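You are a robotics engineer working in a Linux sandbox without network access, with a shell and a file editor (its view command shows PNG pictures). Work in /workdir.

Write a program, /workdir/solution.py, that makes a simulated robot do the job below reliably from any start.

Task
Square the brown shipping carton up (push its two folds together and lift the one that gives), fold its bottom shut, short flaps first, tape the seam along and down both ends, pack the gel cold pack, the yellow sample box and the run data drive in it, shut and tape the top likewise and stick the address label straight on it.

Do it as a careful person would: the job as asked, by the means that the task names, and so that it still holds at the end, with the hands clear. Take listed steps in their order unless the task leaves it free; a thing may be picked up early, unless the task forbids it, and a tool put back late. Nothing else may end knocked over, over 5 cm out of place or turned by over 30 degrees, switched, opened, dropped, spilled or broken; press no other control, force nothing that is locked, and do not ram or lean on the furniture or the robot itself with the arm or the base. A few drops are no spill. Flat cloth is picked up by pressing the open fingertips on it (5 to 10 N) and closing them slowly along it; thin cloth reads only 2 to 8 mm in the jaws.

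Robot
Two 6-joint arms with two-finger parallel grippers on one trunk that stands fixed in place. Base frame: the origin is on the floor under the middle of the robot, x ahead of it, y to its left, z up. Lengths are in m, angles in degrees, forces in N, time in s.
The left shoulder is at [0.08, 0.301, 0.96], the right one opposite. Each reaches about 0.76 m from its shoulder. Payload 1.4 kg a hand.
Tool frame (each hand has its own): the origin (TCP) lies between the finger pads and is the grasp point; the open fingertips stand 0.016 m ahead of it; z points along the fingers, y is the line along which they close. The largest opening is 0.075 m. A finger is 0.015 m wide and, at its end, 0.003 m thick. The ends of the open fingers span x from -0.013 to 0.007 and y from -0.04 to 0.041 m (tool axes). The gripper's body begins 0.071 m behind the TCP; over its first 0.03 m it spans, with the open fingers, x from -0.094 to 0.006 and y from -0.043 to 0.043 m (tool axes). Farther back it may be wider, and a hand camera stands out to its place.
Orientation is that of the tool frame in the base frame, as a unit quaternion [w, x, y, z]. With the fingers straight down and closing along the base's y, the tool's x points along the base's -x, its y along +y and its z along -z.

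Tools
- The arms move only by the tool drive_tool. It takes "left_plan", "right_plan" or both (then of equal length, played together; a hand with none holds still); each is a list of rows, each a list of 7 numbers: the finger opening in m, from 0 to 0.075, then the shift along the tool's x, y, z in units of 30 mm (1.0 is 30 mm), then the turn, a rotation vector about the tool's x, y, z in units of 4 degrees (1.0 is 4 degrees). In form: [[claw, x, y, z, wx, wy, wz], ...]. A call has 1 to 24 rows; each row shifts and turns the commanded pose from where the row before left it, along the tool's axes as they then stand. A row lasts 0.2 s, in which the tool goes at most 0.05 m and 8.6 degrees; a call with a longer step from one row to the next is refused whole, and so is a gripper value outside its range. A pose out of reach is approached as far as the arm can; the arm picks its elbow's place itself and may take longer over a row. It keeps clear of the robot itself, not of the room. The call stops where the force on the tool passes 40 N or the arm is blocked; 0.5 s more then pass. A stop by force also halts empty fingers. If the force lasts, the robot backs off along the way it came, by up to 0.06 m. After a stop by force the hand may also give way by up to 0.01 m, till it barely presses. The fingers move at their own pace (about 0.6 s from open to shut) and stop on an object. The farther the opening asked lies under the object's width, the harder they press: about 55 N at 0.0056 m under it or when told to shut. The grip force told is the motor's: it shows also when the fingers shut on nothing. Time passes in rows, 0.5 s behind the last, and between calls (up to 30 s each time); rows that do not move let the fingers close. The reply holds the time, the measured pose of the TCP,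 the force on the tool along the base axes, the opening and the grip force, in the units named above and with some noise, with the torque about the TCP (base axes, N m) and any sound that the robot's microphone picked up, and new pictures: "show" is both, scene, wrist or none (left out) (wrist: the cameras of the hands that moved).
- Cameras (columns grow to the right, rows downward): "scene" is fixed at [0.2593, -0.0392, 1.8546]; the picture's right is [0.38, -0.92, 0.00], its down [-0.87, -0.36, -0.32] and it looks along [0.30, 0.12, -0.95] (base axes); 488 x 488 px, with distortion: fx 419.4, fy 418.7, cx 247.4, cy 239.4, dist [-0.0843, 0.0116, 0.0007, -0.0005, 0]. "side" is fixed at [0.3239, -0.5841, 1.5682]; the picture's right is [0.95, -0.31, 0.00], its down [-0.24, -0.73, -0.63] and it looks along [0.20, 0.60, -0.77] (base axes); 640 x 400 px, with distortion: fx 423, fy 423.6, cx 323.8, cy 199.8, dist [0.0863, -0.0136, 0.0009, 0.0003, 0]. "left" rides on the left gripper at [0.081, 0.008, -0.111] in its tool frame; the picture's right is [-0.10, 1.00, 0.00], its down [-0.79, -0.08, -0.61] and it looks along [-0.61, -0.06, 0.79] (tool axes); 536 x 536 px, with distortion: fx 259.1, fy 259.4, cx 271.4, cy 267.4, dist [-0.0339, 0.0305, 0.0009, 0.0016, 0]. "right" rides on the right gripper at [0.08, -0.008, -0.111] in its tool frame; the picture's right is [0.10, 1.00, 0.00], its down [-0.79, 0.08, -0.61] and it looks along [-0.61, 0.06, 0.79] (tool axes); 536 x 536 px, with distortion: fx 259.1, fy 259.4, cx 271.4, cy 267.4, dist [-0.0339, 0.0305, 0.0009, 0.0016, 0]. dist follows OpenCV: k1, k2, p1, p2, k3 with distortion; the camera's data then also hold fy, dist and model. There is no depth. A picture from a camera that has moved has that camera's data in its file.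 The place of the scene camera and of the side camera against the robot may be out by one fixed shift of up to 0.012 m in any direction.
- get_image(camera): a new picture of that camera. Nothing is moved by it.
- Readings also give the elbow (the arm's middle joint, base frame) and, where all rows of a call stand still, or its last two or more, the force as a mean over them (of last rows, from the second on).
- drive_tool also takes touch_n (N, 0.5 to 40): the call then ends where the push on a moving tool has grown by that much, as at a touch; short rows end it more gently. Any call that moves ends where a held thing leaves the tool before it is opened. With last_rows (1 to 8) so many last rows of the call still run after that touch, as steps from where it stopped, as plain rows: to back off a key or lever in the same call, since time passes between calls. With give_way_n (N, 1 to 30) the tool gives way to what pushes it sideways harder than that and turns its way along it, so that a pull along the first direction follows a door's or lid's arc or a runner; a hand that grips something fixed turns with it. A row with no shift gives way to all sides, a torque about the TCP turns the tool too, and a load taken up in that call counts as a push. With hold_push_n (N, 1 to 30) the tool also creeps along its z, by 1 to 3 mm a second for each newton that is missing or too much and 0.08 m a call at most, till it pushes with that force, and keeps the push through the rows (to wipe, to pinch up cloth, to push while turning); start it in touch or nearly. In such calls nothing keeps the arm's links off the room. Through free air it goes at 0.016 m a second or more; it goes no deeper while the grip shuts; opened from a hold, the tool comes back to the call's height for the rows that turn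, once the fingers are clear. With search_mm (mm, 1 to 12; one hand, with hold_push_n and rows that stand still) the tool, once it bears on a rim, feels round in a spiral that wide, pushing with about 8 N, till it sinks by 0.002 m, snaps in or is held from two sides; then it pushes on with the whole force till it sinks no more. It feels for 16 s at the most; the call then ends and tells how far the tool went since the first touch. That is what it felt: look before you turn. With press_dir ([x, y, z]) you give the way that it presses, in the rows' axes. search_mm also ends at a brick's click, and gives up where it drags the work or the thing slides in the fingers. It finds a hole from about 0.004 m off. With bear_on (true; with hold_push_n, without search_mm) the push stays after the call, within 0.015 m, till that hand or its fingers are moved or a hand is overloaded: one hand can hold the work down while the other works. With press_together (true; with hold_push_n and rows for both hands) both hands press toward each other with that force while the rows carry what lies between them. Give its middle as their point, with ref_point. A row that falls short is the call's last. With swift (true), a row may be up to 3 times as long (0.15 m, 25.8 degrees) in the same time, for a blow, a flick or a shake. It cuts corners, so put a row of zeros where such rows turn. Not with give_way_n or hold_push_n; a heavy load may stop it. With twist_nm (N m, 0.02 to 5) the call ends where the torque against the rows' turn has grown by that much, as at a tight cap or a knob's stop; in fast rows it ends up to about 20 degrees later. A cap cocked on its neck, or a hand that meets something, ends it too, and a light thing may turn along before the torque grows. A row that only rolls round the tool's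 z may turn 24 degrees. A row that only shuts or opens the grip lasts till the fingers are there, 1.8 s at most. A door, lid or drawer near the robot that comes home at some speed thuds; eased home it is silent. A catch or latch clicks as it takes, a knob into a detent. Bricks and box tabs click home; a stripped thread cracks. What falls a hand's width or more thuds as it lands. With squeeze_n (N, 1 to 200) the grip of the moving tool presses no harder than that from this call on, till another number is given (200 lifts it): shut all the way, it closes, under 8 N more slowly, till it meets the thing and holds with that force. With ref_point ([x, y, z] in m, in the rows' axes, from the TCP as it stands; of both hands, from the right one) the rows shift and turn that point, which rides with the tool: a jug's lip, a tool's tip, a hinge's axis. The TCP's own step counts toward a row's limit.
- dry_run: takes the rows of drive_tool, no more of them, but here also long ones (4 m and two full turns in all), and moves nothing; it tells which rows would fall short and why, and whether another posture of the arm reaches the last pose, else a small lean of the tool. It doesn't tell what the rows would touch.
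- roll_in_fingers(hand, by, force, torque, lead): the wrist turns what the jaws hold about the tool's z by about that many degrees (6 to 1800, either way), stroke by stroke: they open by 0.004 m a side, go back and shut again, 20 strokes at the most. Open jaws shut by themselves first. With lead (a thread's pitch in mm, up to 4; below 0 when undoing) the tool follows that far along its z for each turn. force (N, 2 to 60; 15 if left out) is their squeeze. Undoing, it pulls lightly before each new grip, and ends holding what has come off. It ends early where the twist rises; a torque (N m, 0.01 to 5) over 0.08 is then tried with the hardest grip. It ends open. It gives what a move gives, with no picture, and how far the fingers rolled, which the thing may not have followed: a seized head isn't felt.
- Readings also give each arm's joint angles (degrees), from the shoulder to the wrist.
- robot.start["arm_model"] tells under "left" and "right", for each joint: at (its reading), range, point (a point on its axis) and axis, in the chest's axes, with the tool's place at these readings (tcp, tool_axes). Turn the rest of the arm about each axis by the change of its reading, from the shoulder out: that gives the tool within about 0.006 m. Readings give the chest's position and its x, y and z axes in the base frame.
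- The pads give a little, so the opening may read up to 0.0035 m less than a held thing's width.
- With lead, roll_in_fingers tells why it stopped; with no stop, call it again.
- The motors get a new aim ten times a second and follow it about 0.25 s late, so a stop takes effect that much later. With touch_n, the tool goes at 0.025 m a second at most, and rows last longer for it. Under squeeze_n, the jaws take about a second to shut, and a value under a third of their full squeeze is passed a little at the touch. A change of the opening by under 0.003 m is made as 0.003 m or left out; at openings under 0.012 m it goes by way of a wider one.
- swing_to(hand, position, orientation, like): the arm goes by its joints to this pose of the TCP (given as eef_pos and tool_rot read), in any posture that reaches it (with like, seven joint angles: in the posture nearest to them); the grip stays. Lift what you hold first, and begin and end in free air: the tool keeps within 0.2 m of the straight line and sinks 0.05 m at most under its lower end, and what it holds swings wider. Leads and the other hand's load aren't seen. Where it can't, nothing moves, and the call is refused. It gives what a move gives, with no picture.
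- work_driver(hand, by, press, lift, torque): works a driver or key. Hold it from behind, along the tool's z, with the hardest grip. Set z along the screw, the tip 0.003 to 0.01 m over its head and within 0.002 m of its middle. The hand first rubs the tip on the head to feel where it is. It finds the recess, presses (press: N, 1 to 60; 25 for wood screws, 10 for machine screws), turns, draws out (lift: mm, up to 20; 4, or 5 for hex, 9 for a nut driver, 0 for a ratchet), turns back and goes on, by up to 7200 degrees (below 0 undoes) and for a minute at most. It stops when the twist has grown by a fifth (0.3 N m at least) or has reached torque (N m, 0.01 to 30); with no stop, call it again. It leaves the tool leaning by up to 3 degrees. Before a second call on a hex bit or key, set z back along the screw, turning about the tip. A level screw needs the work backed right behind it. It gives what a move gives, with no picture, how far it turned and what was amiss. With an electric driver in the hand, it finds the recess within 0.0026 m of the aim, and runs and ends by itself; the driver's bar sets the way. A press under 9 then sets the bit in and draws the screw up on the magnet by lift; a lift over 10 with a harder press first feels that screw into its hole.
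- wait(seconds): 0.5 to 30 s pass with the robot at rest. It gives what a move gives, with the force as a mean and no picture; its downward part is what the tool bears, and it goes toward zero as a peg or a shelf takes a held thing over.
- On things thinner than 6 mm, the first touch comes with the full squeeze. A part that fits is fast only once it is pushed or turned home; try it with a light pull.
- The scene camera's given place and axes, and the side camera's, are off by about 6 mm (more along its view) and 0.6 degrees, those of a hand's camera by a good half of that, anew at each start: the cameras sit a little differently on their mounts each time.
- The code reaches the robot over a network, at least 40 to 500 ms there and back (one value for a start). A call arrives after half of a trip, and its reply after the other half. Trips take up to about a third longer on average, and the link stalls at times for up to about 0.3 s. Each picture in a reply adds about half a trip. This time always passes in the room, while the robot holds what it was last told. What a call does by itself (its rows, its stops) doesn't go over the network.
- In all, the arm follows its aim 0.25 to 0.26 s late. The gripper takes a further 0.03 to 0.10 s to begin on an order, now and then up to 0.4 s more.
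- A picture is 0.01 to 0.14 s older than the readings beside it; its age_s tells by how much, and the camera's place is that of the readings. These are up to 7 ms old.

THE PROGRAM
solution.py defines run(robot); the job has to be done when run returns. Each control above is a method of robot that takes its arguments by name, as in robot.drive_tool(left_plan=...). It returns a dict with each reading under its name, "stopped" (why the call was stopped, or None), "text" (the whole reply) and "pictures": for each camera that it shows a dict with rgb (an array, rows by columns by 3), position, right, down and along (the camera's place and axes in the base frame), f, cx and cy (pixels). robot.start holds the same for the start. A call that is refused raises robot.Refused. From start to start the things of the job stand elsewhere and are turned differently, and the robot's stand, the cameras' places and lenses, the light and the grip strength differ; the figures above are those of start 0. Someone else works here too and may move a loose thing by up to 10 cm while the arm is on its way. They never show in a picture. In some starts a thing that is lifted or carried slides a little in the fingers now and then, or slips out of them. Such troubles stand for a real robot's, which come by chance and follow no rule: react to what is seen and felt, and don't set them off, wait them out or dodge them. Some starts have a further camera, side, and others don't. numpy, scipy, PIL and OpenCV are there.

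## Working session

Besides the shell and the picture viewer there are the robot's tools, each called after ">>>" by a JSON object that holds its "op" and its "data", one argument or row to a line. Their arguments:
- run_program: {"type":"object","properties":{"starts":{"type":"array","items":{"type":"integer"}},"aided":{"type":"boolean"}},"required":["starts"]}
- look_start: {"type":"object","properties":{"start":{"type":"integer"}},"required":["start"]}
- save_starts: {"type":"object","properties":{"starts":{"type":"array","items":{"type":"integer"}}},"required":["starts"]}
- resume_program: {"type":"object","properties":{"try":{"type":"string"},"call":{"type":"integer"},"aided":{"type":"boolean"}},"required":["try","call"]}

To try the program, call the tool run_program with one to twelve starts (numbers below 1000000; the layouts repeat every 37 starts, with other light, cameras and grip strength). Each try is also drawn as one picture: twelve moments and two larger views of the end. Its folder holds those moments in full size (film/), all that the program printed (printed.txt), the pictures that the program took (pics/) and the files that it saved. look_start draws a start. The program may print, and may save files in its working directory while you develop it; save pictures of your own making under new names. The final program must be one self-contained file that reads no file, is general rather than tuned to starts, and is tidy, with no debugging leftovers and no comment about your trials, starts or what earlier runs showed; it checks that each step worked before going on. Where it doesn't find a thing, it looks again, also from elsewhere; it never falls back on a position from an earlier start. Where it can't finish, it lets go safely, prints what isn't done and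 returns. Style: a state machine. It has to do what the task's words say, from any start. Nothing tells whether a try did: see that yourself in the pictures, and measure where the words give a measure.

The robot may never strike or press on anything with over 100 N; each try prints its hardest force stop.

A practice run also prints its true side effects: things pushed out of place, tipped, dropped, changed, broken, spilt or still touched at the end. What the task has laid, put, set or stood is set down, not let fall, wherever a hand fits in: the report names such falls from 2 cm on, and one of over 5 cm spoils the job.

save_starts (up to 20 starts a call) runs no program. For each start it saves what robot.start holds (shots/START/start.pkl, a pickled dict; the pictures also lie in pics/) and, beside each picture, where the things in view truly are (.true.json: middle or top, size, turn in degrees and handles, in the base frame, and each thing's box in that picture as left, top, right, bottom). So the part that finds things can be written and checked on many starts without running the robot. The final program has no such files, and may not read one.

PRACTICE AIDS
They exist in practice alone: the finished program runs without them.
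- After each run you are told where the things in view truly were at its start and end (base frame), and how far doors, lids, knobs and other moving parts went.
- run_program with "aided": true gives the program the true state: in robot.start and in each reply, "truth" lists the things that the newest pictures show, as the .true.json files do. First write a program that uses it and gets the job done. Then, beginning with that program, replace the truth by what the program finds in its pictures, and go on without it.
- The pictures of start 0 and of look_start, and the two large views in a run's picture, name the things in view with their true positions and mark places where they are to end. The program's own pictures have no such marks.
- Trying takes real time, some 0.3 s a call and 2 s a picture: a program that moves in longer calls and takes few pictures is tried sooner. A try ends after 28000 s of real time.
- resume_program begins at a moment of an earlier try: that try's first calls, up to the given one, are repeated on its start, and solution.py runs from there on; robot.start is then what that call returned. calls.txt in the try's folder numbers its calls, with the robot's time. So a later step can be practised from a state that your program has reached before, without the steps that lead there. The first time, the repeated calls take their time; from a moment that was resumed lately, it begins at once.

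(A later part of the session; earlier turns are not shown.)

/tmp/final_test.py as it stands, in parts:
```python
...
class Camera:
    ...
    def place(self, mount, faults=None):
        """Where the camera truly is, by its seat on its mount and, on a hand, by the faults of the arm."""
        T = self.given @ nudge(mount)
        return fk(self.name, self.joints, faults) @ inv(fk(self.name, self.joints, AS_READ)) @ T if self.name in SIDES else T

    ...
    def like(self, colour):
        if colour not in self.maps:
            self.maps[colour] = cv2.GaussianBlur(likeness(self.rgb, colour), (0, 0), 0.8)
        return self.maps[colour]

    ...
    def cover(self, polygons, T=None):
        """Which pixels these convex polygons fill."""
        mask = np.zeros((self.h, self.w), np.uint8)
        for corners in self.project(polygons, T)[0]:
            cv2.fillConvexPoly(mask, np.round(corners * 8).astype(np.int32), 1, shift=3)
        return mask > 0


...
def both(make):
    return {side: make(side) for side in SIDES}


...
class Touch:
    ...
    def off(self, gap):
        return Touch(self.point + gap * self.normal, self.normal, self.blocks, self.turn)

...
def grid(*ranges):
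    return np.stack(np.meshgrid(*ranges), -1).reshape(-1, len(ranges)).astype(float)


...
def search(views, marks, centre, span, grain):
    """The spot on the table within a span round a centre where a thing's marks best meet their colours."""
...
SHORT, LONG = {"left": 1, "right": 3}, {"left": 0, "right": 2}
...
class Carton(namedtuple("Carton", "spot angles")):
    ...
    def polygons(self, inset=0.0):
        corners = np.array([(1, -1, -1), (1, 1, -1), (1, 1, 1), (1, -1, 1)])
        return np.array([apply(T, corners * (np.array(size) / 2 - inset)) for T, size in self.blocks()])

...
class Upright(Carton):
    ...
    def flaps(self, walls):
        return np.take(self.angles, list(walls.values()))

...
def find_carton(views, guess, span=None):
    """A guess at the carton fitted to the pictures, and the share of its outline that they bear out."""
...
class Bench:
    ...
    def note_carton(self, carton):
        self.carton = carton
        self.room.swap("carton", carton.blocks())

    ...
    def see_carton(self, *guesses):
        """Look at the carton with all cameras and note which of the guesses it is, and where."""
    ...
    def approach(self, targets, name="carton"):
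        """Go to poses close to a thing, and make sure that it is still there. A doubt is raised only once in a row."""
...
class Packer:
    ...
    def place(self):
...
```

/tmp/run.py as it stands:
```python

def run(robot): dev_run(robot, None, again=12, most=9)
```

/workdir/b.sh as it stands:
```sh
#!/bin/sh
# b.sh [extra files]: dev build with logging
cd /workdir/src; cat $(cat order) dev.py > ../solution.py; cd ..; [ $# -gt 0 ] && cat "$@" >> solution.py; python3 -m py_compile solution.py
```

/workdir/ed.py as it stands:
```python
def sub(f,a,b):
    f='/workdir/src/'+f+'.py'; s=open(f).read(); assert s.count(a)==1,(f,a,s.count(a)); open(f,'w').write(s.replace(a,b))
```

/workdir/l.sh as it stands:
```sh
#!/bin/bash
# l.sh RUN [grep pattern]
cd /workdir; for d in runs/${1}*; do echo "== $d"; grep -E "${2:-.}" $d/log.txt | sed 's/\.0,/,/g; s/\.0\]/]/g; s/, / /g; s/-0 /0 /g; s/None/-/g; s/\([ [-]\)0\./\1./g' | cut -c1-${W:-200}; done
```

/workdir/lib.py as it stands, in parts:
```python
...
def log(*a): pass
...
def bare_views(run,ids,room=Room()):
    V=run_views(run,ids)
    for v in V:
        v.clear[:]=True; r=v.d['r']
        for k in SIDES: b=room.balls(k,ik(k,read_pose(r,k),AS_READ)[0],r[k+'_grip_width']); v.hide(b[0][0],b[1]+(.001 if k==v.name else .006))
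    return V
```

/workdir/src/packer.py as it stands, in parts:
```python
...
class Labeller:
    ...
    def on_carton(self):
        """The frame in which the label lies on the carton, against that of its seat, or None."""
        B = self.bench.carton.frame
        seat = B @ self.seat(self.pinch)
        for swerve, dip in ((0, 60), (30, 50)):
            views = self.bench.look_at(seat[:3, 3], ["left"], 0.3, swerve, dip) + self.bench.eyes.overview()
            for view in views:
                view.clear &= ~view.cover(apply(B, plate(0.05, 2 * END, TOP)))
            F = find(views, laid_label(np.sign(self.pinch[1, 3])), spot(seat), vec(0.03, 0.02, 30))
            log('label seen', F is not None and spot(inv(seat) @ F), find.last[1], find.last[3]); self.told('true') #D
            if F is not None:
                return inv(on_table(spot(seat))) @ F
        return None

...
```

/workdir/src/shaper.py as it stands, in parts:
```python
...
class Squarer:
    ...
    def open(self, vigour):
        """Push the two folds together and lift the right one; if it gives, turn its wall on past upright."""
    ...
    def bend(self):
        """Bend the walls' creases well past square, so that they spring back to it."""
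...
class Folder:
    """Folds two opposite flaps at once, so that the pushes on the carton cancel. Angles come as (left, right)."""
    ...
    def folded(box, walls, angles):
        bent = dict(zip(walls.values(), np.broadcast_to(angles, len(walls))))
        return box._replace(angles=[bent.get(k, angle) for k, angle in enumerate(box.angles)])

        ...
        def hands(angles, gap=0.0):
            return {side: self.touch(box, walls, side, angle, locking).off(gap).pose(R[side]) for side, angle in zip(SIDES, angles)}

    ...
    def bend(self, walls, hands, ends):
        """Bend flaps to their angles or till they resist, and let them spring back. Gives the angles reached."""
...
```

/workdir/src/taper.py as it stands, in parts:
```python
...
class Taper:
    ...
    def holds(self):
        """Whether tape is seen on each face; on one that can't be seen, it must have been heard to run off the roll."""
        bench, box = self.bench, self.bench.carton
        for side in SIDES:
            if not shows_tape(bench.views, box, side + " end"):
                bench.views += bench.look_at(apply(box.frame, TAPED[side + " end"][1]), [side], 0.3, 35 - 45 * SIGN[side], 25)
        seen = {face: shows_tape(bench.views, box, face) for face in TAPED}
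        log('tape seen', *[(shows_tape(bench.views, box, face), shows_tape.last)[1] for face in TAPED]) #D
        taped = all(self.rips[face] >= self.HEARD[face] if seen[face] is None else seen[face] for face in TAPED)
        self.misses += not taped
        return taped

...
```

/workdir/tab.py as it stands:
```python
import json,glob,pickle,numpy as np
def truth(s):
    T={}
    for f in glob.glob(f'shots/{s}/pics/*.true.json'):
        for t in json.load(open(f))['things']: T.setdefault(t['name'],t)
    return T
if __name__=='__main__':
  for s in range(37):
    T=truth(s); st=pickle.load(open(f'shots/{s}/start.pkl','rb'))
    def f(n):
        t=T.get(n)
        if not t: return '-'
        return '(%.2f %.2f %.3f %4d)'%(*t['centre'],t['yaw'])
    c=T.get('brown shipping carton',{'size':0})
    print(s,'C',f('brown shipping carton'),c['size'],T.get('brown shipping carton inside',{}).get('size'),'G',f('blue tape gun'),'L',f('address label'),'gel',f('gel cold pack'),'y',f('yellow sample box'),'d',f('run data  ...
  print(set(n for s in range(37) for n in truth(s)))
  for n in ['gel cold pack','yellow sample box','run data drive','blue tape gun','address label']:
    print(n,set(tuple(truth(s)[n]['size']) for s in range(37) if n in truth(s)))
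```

View /workdir/v/a.png

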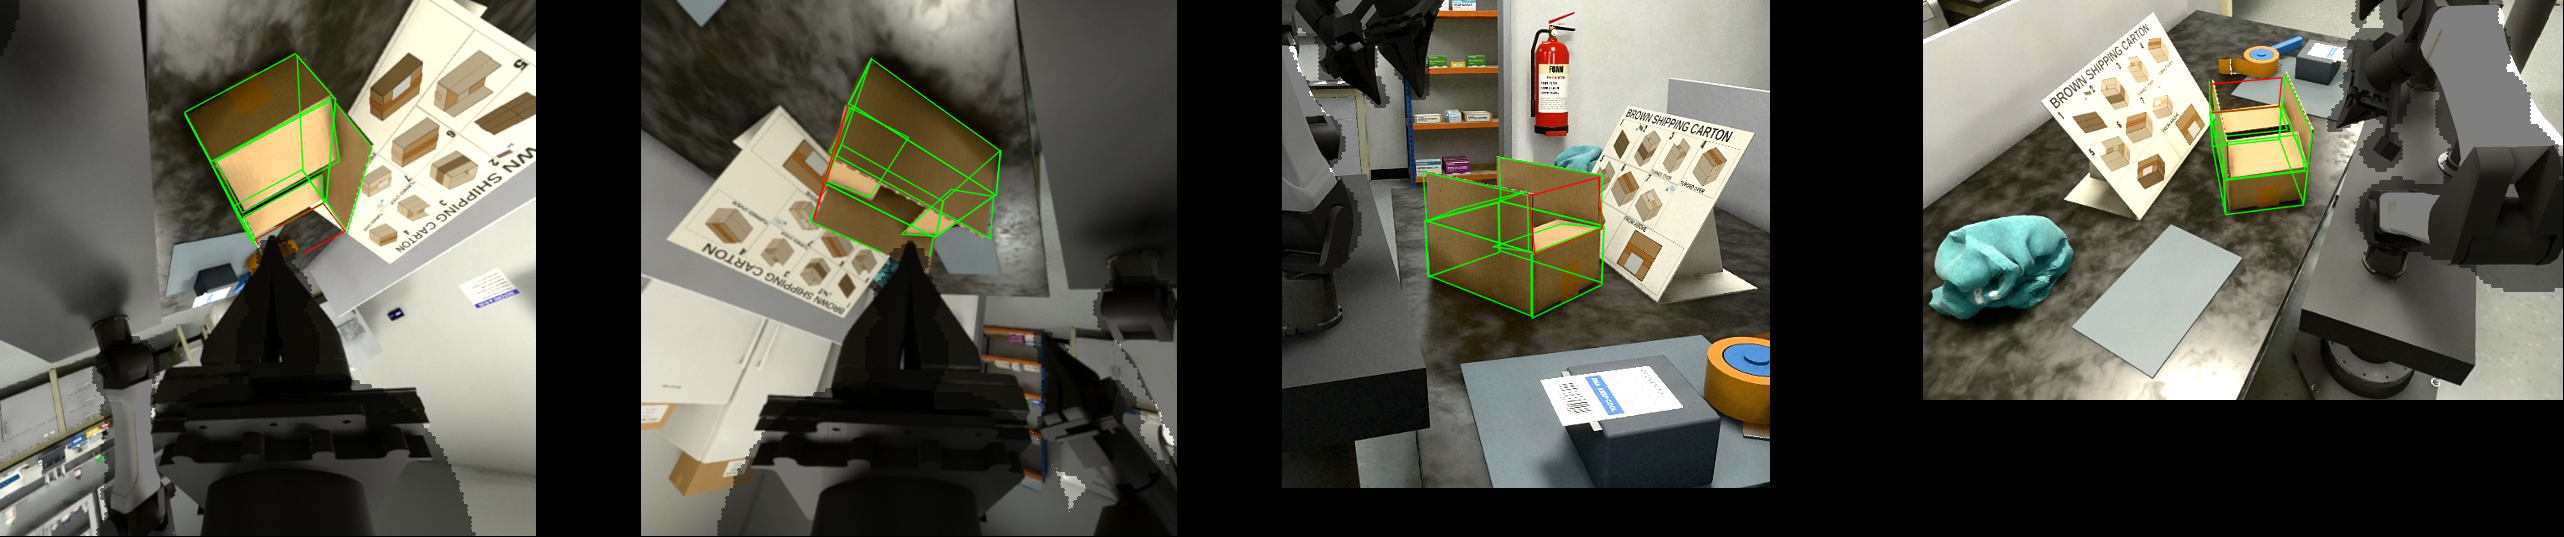

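```bash
cd /workdir; PYTHONPATH=. python3 - <<'E'
from ed import sub
sub('shaper','''        """Fold two flaps and look at the outcome: either may still stand, if its finger slid off."""
''','')
sub('shaper','''        self.arms.claw, starts = both(lambda side: 0.0), box.flaps(walls)
        self.bench.approach(hands(starts, 0.03))
        reached = self.bend(walls, hands, ends)
        outcomes = grid(*([rest, start] if start < 30 else [rest] for rest, start in zip(self.bench.carton.flaps(walls), starts)))
        self.bench.see_carton(*(self.folded(box, walls, angles) for angles in outcomes))
        return reached''','''        self.arms.claw = both(lambda side: 0.0)
        self.bench.approach(hands(box.flaps(walls), 0.03))
        reached = self.bend(walls, hands, ends)
        self.see_outcome(walls, box)
        return reached

    def see_outcome(self, walls, before):
        """A flap may still stand, if its finger slid off; card is then seen in its old place."""
        bench, meant = self.bench, self.bench.carton
        meant = meant._replace(spot=bench.see_carton(meant, before).spot)
        standing = {side: k for side, k in walls.items() if card_beyond(bench.views, meant, self.folded(meant, {side: k}, 0)) > 0.6}
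        bench.note_carton(find_carton(bench.views, self.folded(meant, standing, 0))[0])
        if standing: log('!! standing', standing, bench.carton.angles) #D''')
sub('carton','''def shows_tape(''','''def card_beyond(views, carton, other):
    """The share of card in those parts of the pictures that another shape of the carton would fill besides."""
    seen = np.concatenate([view.like("card")[view.cover(other.polygons(0.008)) & ~view.cover(carton.polygons()) & view.clear]
                           for view in views])
    return seen.sum() / (len(seen) + 30)


def shows_tape(''')
E
./b.sh; cat > /tmp/t.py <<'E'
from lib import *
R=[]
for d in sorted(glob.glob('/workdir/runs/095_*')+glob.glob('/workdir/runs/101_*')):
    run=d.split('/')[-1]; L=open(d+'/log.txt').read().split('\n'); nf=2 if glob.glob(d+'/p*_side.pkl') else 1
    for i,l in enumerate(L):
        if not l.startswith('reached'): continue
        r=np.array(eval(l[8:])); j=i+1
        while not L[j].startswith('SEE'): j+=1
        while L[j+1].startswith('SEE'): j+=1
        m=re.search(r'SEE p(\d+) (\w+) (\[.*?\]) (\[.*?\])',L[j]); t=re.search((' t ' if m[2]=='Upright' else ' b ')+r'(\[.*?\])',L[j])
        p=int(m[1]); V=bare_views(run,range(p-nf-1,p+1)); walls=LONG if V[0].d['state']=='long_flaps' else SHORT
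        box=Folder.folded(globals()[m[2]](np.array(eval(m[3])),eval(m[4])),walls,np.maximum(0.72*r-18,0))
        for n,(s,k) in enumerate(walls.items()):
            R.append((round(card_beyond(V,box,Folder.folded(box,{s:k},0)),2),t and eval(t[1])[n+2*(walls is LONG)],round(box.angles[k]),run[4:],p))
R.sort(key=lambda r:-r[0]); print(len(R)); print(' '.join('%.2f/%s/%d'%r[:3] for r in R[:30])); print([r for r in R[30:] if r[1] is not None and r[1]<25])
E
./p /tmp/t.py; W=200 ./l.sh 101_start254 | grep -B3 -A2 'met something' | cut -c1-170;  for s in 236 256; do W=200 ./l.sh 101_start$s | sed -n '/STATE tidy/,$p' | grep -E 'back|!!|>>' | cut -c1-150; done; W=260 ./l.sh 101_start222 | grep -B4 'missed the'
```

```text
298
0.97/2/50 0.94/2/20 0.92/4/18 0.91/9/16 0.90/6/16 0.87/3/48 0.85/2/0 0.85/10/4 0.81/2/0 0.81/12/1 0.73/5/0 0.72/5/0 0.72/5/0 0.70/16/47 0.69/5/0 0.63/89/94 0.54/89/66 0.47/92/97 0.44/34/29 0.43/92/67 0.42/34/29 0.41/68/65 0.41/70/67 0.40/92/98 0.40/66/66 0.40/82/67 0.40/83/65 0.38/87/95 0.38/73/69 0.37/34/30
[]
rating fold the flaps 1.969
glance carton p188 .859 .859
  >>#535 ['stopped in row 4 (left hand): the arm was blocked (hand on something outside); the commanded pose is now the measured one']
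!! again a hand met something hard
STATE recover #535 sim 883 real 2485 cpu 40
SEE p192 Upright [.4 .03 25.042] [1 89 2 97] .88 sk 2 | in [.397 .034 .748 25] tilt 90 wall 88 b [90 - - -] t [90 93 0 0]
!! again something lies under the tape gun
gun back .001 .021 -8.589 [.06300000101327896 .05999999865889549 .054999999701976776 .04699999839067459]
!! again something lies under the tape gun
gun back .0 .016 -9.771 [.06199999898672104 .09700000286102295 .09700000286102295 .06800000369548798]
gun shift [0 -2 -0] [0 .5 -.1] 1.0
rating tape the carton .9
glance carton p263 .885 .883
  >>#722 ['heard: snap rip']
!! again the tape gun missed the carton
```

```bash
cd /workdir; PYTHONPATH=. python3 - <<'E'
from ed import sub
sub('shaper','''        meant = meant._replace(spot=bench.see_carton(meant, before).spot)
        standing = {side: k for side, k in walls.items() if card_beyond(bench.views, meant, self.folded(meant, {side: k}, 0)) > 0.6}
        bench.note_carton(find_carton(bench.views, self.folded(meant, standing, 0))[0])
        if standing: log('!! standing', standing, bench.carton.angles) #D''','''        meant = meant._replace(spot=bench.see_carton(meant, before).spot)
        box, share = find_carton(bench.views, meant)
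        for side, k in walls.items():
            standing = self.folded(box, {side: k}, 0)
            if card_beyond(bench.views, box, standing) > 0.66:
                box, share = max((box, share), find_carton(bench.views, standing), key=lambda found: found[1])
                log('!! standing', side, box.angles) #D
        bench.note_carton(box)''')
sub('job','82 - self.bench.carton.flaps(SHORT))','np.minimum(82 - self.bench.carton.flaps(SHORT), 8))')
E
for r in 101_start222 095_start204; do W=300 ./l.sh $r | grep -E 'SEE|missed|rips|STATE tape' | grep -B2 -A3 'missed the' | sed 's/tilt 90 wall.*//'; done; W=120 ./l.sh 101 'label seen|tape seen' | sed 's/tape seen//; s/label seen/L/; s/== runs.101_start/\n/' | tr '\n' ' ' | sed 's/  \([0-9][0-9][0-9]\) /\n\1/g'
```

```text
SEE p251 Upright [.512 .019 66.693] [50 78 49 79] .85 sk 1 | in [.456 .133 .748 15] 
STATE tape #699 sim 1076 real 2965 cpu 48
!! again the tape gun missed the carton
SEE p269 Upright [.484 .03 62.18] [90 84 88 84] .77 sk 1 | in [.456 .133 .748 15] 
STATE tape #738 sim 1122 real 3119 cpu 49
rips {'right end': 3 'seam': 8 'left end': 3} | -2/0* -3/2 -10/-1*! -11/0* -10/0 | 4/-2* -2/0 -26/-7 | -5/-2* -6/0 -6/1*! -6/1* -6/1 | 2/0* 0/0 2/3 2/0* 1/0 | 2/-1 1/0 3/1* 3/-1* 4/-2* 4/-2* 4/0* 4/1* 4/1 | -3/-6* -4/-1 -4/3* -4/3**! -3/3 [-18 0] [54 6]
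SEE p85 Inverted [.515 -.027 54.847] [51 80 51 93] .82 sk -2 | in [.513 -.025 .921 55] 
STATE tape #241 sim 385 real 615 cpu 18
!! again the tape gun missed the carton
SEE p109 Inverted [.502 -.016 56.459] [57 90 92 90] .64 sk -1 | in [.497 -.011 .921 56] 
SEE p109 Inverted [.502 -.016 56.448] [57 90 92 90] .64 sk -1 | in [.497 -.011 .921 56] 
STATE tape #278 sim 426 real 717 cpu 19
 222  [1 1 .85 1] [.8 .95] [1]  [1 1 .75] [1 1] [1] L [0 -.003 -.617] .713 .971 L [0 -.003 -.574] .762 .982
227 [1 1 1 1 .93] [1] [1]  [1 .85 1 .95 1] [1] [1] L [.001 -.006 -1.887] .67 .8 L [.001 -.004 -2.571] .646 .768
230 [1 1 0 1] [1] [1]  [1 .9 0 1] [1] [1] L [.004 .007 2.069] .73 .978 L [-.001 -.001 .07] .83 .953 L [-.002 -.001 -.66] .839 1.0
236 [1 1 .45 1] [1] [1]  [1 1 .75 .95 .85] [1] [1] L [0 -.001 .984] .68 .968 L [.001 0 .606] .739 .977
238 [1 1 1 1 .85] [1] [1]  [1 1 1 1 .93] [1 1] [1] L [0 .003 -2.052] .737 1.0 L [0 .004 -2.785] .736 1.0
242 [1 1 1 1] [1 1] [1]  [1 .95 1 1 1] [1 1] [1] L [.001 .005 -.489] .777 1.0 L [0 .007 -.792] .787 1.0
243 [1 1 0 1 1] [1 1 1] [1]  [1 1 .05 1] [1 1 1] [1] L [-.011 0 -2.325] .744 .886 L [-.011 .001 -3.031] .689 .931
245 [1 1 .85 .95] [1 1] [0 1]
247 [1 1 .5 1] [1] [1 1]  [1 1 .4 1] [1] [1 1] L [-.001 -.002 -.092] .743 1.0 L [-.001 -.001 -.659] .683 1.0
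248 [1 1 1 .5 .85] [1] [1]  [1 1 1 1] [1] [1] L [0 .001 -3.27] .77 .933 L [.001 .002 .717] .754 .968 L [.001 .002 .432] .762 1.0
254 [1 1 .2 1] [1 0] [1]  [1 1 .05 .95] [1] [1] L [.01 -.003 -5.815] .746 .897 L [-.004 -.001 -.416] .8 .925 L [-.004 0 .242] .82 .947
256 [1 1 .05 .65] [1] [1]  [1 1 0 .45] [1] [1] L [-.007 0 -3.798] .772 .952 L [-.001 .001 -.647] .755 .976 L [-.001 .001 -.681] .764 .964 
```

```bash
cd /workdir && ls && cat d.sh && cat final.py && ls src
```

```text
__pycache__
b.sh
crop.py
d.sh
ed.py
final.py
find_test.py
l.sh
lay.py
layouts.pkl
lib.py
m.sh
mock.py
mont.py
old
ortho.py
p
pics
pl.sh
plan.py
r.sh
reach.sh
runs
see_test.py
shots
solution.py
src
start0
tab.py
v
#!/bin/bash
# d.sh [-r RUN@CALL] "python kwargs for dev_run"
cd /workdir; S=None
if [ "$1" = -r ]; then S=$(python3 -c "
import glob,zlib,base64;r,n='$2'.split('@');print(repr(base64.b64encode(zlib.compress(open(sorted(glob.glob('runs/%s*/s%04d_*.pk'%(r,int(n))),key=__import__('os').path.getmtime)[-1],'rb').read())).decode()))"); shift 2; fi
printf '\ndef run(robot): dev_run(robot, %s, %s)\n' "$S" "$1" > /tmp/run.py; ./b.sh $2 /tmp/run.py
import re, ast, builtins, sys
text = ''.join(open('src/' + f).read() for f in open('src/order').read().split())
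lines = [l for l in text.split('\n') if not l.rstrip().endswith('#D')]
text = re.sub(r'\n{4,}', '\n\n\n', '\n'.join(lines))
out = sys.argv[1] if len(sys.argv) > 1 else 'solution.py'
open(out, 'w').write(text)
tree = ast.parse(text)
defined = set(dir(builtins)); used = set(); attrs = set(); methods = set(); stored = set(); top = set()
for n in ast.walk(tree):
    if isinstance(n, ast.Name): (used if isinstance(n.ctx, ast.Load) else defined).add(n.id)
    elif isinstance(n, (ast.FunctionDef, ast.ClassDef)): defined.add(n.name); methods.add(n.name)
    elif isinstance(n, ast.arg): defined.add(n.arg)
    elif isinstance(n, ast.alias): defined.add((n.asname or n.name).split('.')[0]); top.add((n.asname or n.name).split('.')[0])
    elif isinstance(n, ast.ExceptHandler) and n.name: defined.add(n.name)
    elif isinstance(n, ast.Attribute): (attrs if isinstance(n.ctx, ast.Load) else stored).add(n.attr)
    elif isinstance(n, ast.Constant) and isinstance(n.value, str): attrs.add(n.value)
names = {n.id for n in ast.walk(tree) if isinstance(n, ast.Name) and isinstance(n.ctx, ast.Store)}
print('lines', len(text.split('\n')), 'longest', max(map(len, text.split('\n'))))
print('undefined', used - defined)
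print('unused', (methods | names | top | stored) - used - attrs - {'__init__', 'run', '_'})
print('dev words', [w for w in ('log', 'peek', 'told', 'told_carton', 'DEV', 'last', 'truth') if w in attrs or w in used - defined])
bench.py
cam.py
carton.py
dev.py
eyes.py
job.py
kin.py
order
packer.py
rig.py
room.py
see.py
shaper.py
taper.py
things.py
touch.py
x1.py
```

```bash
cd /workdir && python3 final.py && cp solution.py old/final_c18a.py && cp -r src old/src_c18a && python3 -c "import solution; print('ok')" && wc solution.py && cat src/job.py
```

```text
lines 2482 longest 151
undefined set()
unused set()
dev words ['log', 'told']
ok
  2481  15505 126147 solution.py


class Job:
    """The state machine: each state does one step, checks it, and names the next state."""

    def __init__(self, robot):
        self.bench = bench = Bench(robot)
        self.arms, self.mover, self.folder, self.gun = bench.arms, Mover(bench), Folder(bench), Gun(bench)
        self.squarer, self.taper, self.packer, self.labeller = Squarer(bench), Taper(bench, self.gun), Packer(bench), Labeller(bench)
        self.visits, self.broken_off, self.uncreased, self.setbacks = Counter(), None, SIDES, 0
        self.to_do = ["square the carton up", "shut and tape its bottom", *("pack the " + name for name in SIZES),
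                      "shut and tape its top", "stick the label on", "put the tape gun back"]

    def tick_off(self, part):
        if part in self.to_do:
            self.to_do.remove(part)
            self.visits, self.setbacks = Counter(), 0

    def survey(self):
        self.bench.survey()
        return "square"

    def square(self):
        angle = self.bench.carton.angles[0]
        if angle < 30:
            self.squarer.make_room()
            self.squarer.open(min(1.3, 0.9 + 0.1 * self.visits["square"]))
        elif angle < 84:
            self.squarer.bend()
        else:
            self.tick_off("square the carton up")
            return "stand_up"
        return "square"

    def foldable(self, x):
        """How well the open tube stands at a spot for its first folds."""
        return min(self.folder.plan(Inverted(x, (0,) * 4), SHORT, locking)[0] for locking in (True, False))

    def stand_up(self):
        lying = self.bench.carton
        goal, _ = self.mover.station(lambda x: min(self.foldable(x), self.mover.plan_tip(x)[0]), range(-10, 41, 5))
        self.mover.tip(goal)
        return "lock_walls" if self.bench.see_carton(Inverted(goal, (0,) * 4), lying).HEIGHT else "square"

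    def lock_walls(self):
        """The short flaps are bent in between the long ones, where they keep the walls square."""
        self.mover.bring(self.foldable, range(-10, 41, 5))
        self.folder.fold(SHORT, vec(66, 66))
        return "lock_walls" if self.bench.carton.is_loose() else "short_flaps"

    def short_flaps(self):
        """The short flaps are bent far in, so that they spring back no higher than level."""
        box = self.bench.carton
        next_up = SIDES if box.LEGS else self.uncreased[-1:]
        if not box.LEGS and self.packer.jutting(next_up[0])[0] > self.free_jut():
            return "shift_goods"
        self.mover.bring(lambda x: self.folder.plan(box._replace(spot=x), SHORT)[0], range(-10, 41, 5))
        reached = self.folder.fold(SHORT, vec(*(158 if side in next_up else 118 for side in SIDES)))
        lacks = np.maximum(151 - reached, np.minimum(82 - self.bench.carton.flaps(SHORT), 8))
        self.uncreased = [side for side, lack in zip(SIDES, lacks) if side in self.uncreased and lack > 3 * self.setbacks]
        self.setbacks += any(side in self.uncreased for side in next_up)
        return "short_flaps" if self.uncreased else "long_flaps"

    def free_jut(self):
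        """How far the goods may reach from the middle toward a short flap that is to swing past it."""
        return 0.049 - 0.005 * self.setbacks

    def shift_goods(self):
        box, (_, name) = self.bench.carton, self.packer.jutting(self.uncreased[-1])
        self.mover.bring(lambda x: min(1.5 * self.packer.plan_shift(box._replace(spot=x), self.packer.tops[name])[0],
                                       self.folder.plan(box._replace(spot=x), SHORT)[0]), range(-10, 41, 5))
        self.packer.shift(self.uncreased[-1], self.free_jut())
        return "short_flaps"

    def long_flaps(self):
        box = self.bench.carton
        self.mover.bring(lambda x: min(self.taper.plan(box._replace(spot=x))[0], self.folder.plan(box._replace(spot=x), LONG)[0]),
                         range(42, 82, 3), self.taper.limits)
        if self.bench.carton.flaps(LONG).min() > 36:
            return "take_gun"
        jammed = self.folder.fold(LONG, vec(90, 90)).min() < 60 and self.bench.carton.flaps(LONG).max() < 25
        self.uncreased, self.setbacks = SIDES, self.setbacks + jammed
        return "short_flaps" if jammed else "long_flaps"

    def take_gun(self):
        """A gun that can't be taken the other way round where it lies is first laid where it can."""
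        if self.gun.park is None:
            self.gun.find_park()
        if self.gun.in_hand() or self.gun.ratings(self.bench.sight("tape gun", "right")[None], REVERSED).max() < 0:
            self.gun.lay(self.gun.park)
            return "take_gun"
        self.gun.take(REVERSED)
        return "tape"

    def tape(self):
        if not self.gun.in_hand():
            return "take_gun"
        self.gun.measure()
        if self.gun.droop() > Gun.MOST_DROOP or self.taper.plan(self.bench.carton)[0] < -0.05 * self.visits["tape"]:
            self.gun.lay(self.gun.park)
            return "long_flaps"
        self.taper.tape()
        return "park_gun"

    def park_gun(self):
        self.gun.lay(self.gun.park)
        box = self.bench.see_carton()
        if box.flaps(LONG).min() < 70 or not self.taper.holds():
            return "long_flaps"
        self.tick_off("shut and tape its " + ("bottom" if box.LEGS else "top"))
        return "turn_over" if box.LEGS else "take_label"

    def handy(self, x):
        """How well the open carton stands at a spot for being packed and for its first folds."""
        box = Upright(x, (0,) * 4)
        return min(self.packer.rating(box), self.folder.plan(box, SHORT)[0])

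    def turn_over(self):
        """Lifted between two fingertips near its open end, the carton swings upright by its own weight."""
        box, grips = self.bench.carton, both(lambda side: on_wall(SHORT[side], -0.033, -SIGN[side] * 0.007))
        lift, land = TABLE + vec(0.1825, Upright.HEIGHT + 0.033) - apply(box.frame, grips["left"][0])[2]
        self.mover.bring(lambda x: self.mover.plan(grips, x, lift, land, box._replace(spot=x))[0], range(10, 46, 5))
        goal, _ = self.mover.station(lambda x: min(0.55 + 0.3 * self.handy(x), self.mover.plan(grips, x, lift, land)[0]),
                                     range(-10, 66, 5))
        self.mover.convey(grips, goal, 6.5, lift, land)
        self.bench.note_carton(Upright(goal, (0,) * 4))
        return "turn_over" if self.bench.see_way_up().LEGS else "pack"

    def pack(self):
        for name in self.packer.contents():
            self.tick_off("pack the " + name)
        if len(self.packer.packed) == len(SIZES):
            self.packer.see_tops()
            return "short_flaps"
        if "left" in self.bench.held:
            self.packer.place()
        else:
            self.mover.bring(self.handy, range(-10, 41, 5))
            self.bench.stand_aside("right")
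            self.packer.fetch()
        return "pack"

    def take_label(self):
        box, pinch = self.bench.carton, self.labeller.plan_draw()[1]
        self.mover.bring(lambda x: self.labeller.plan(box._replace(spot=x), pinch)[0], range(10, 82, 5))
        self.labeller.draw()
        return "lay_label"

    def lay_label(self):
        if self.labeller.lay(1.2 ** (self.visits["lay_label"] - 1)):
            return "stick_label"
        return "lay_label" if "right" in self.bench.held else "take_label"

    def stick_label(self):
        self.labeller.stick()
        if self.labeller.on_carton() is None:
            self.labeller.hold(self.labeller.pinch)
            return "lay_label"
        self.tick_off("stick the label on")
        return "tidy"

    def tidy(self):
        self.bench.stand_aside("left")
        if not self.gun.put_back():
            return "tidy"
        self.tick_off("put the tape gun back")
        self.bench.stand_aside("right")
        return "done"

    def recover(self):
        self.bench.withdraw()
        if self.bench.carton is not None:
            self.bench.see_carton()
        return self.broken_off

    def step(self, state):
        self.visits[state] += 1
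        if self.visits[state] > 12:
            raise GiveUp("the step %s didn't succeed" % state)
        try:
            return getattr(self, state)()
        except Again as reason:
            log('!! again', str(reason)); DEV['again'] -= 1 #D
            if DEV['again'] < 0: raise #D
            if state != "recover":
                self.broken_off = state
            return "recover"

    def give_up(self):
        """Set down whatever is held and leave with open hands, as far as each of these can still be done."""
        for act in (self.bench.withdraw, self.packer.put_back, self.tidy, *(lambda side=side: self.bench.let_go(side, 0.075) for side in SIDES)):
            try:
                act()
            except (GiveUp, Again, self.arms.robot.Refused) as reason:
                print("While letting go:", reason)


def run(robot):
    job, state = Job(robot), "survey"
    try:
        while state != "done":
            state = job.step(state)
        print("The carton is packed, taped and labelled.")
    except (GiveUp, robot.Refused) as reason:
        job.give_up()
        print("Stopped because %s. Not done: %s." % (reason, ", ".join(job.to_do) or "nothing"))
```

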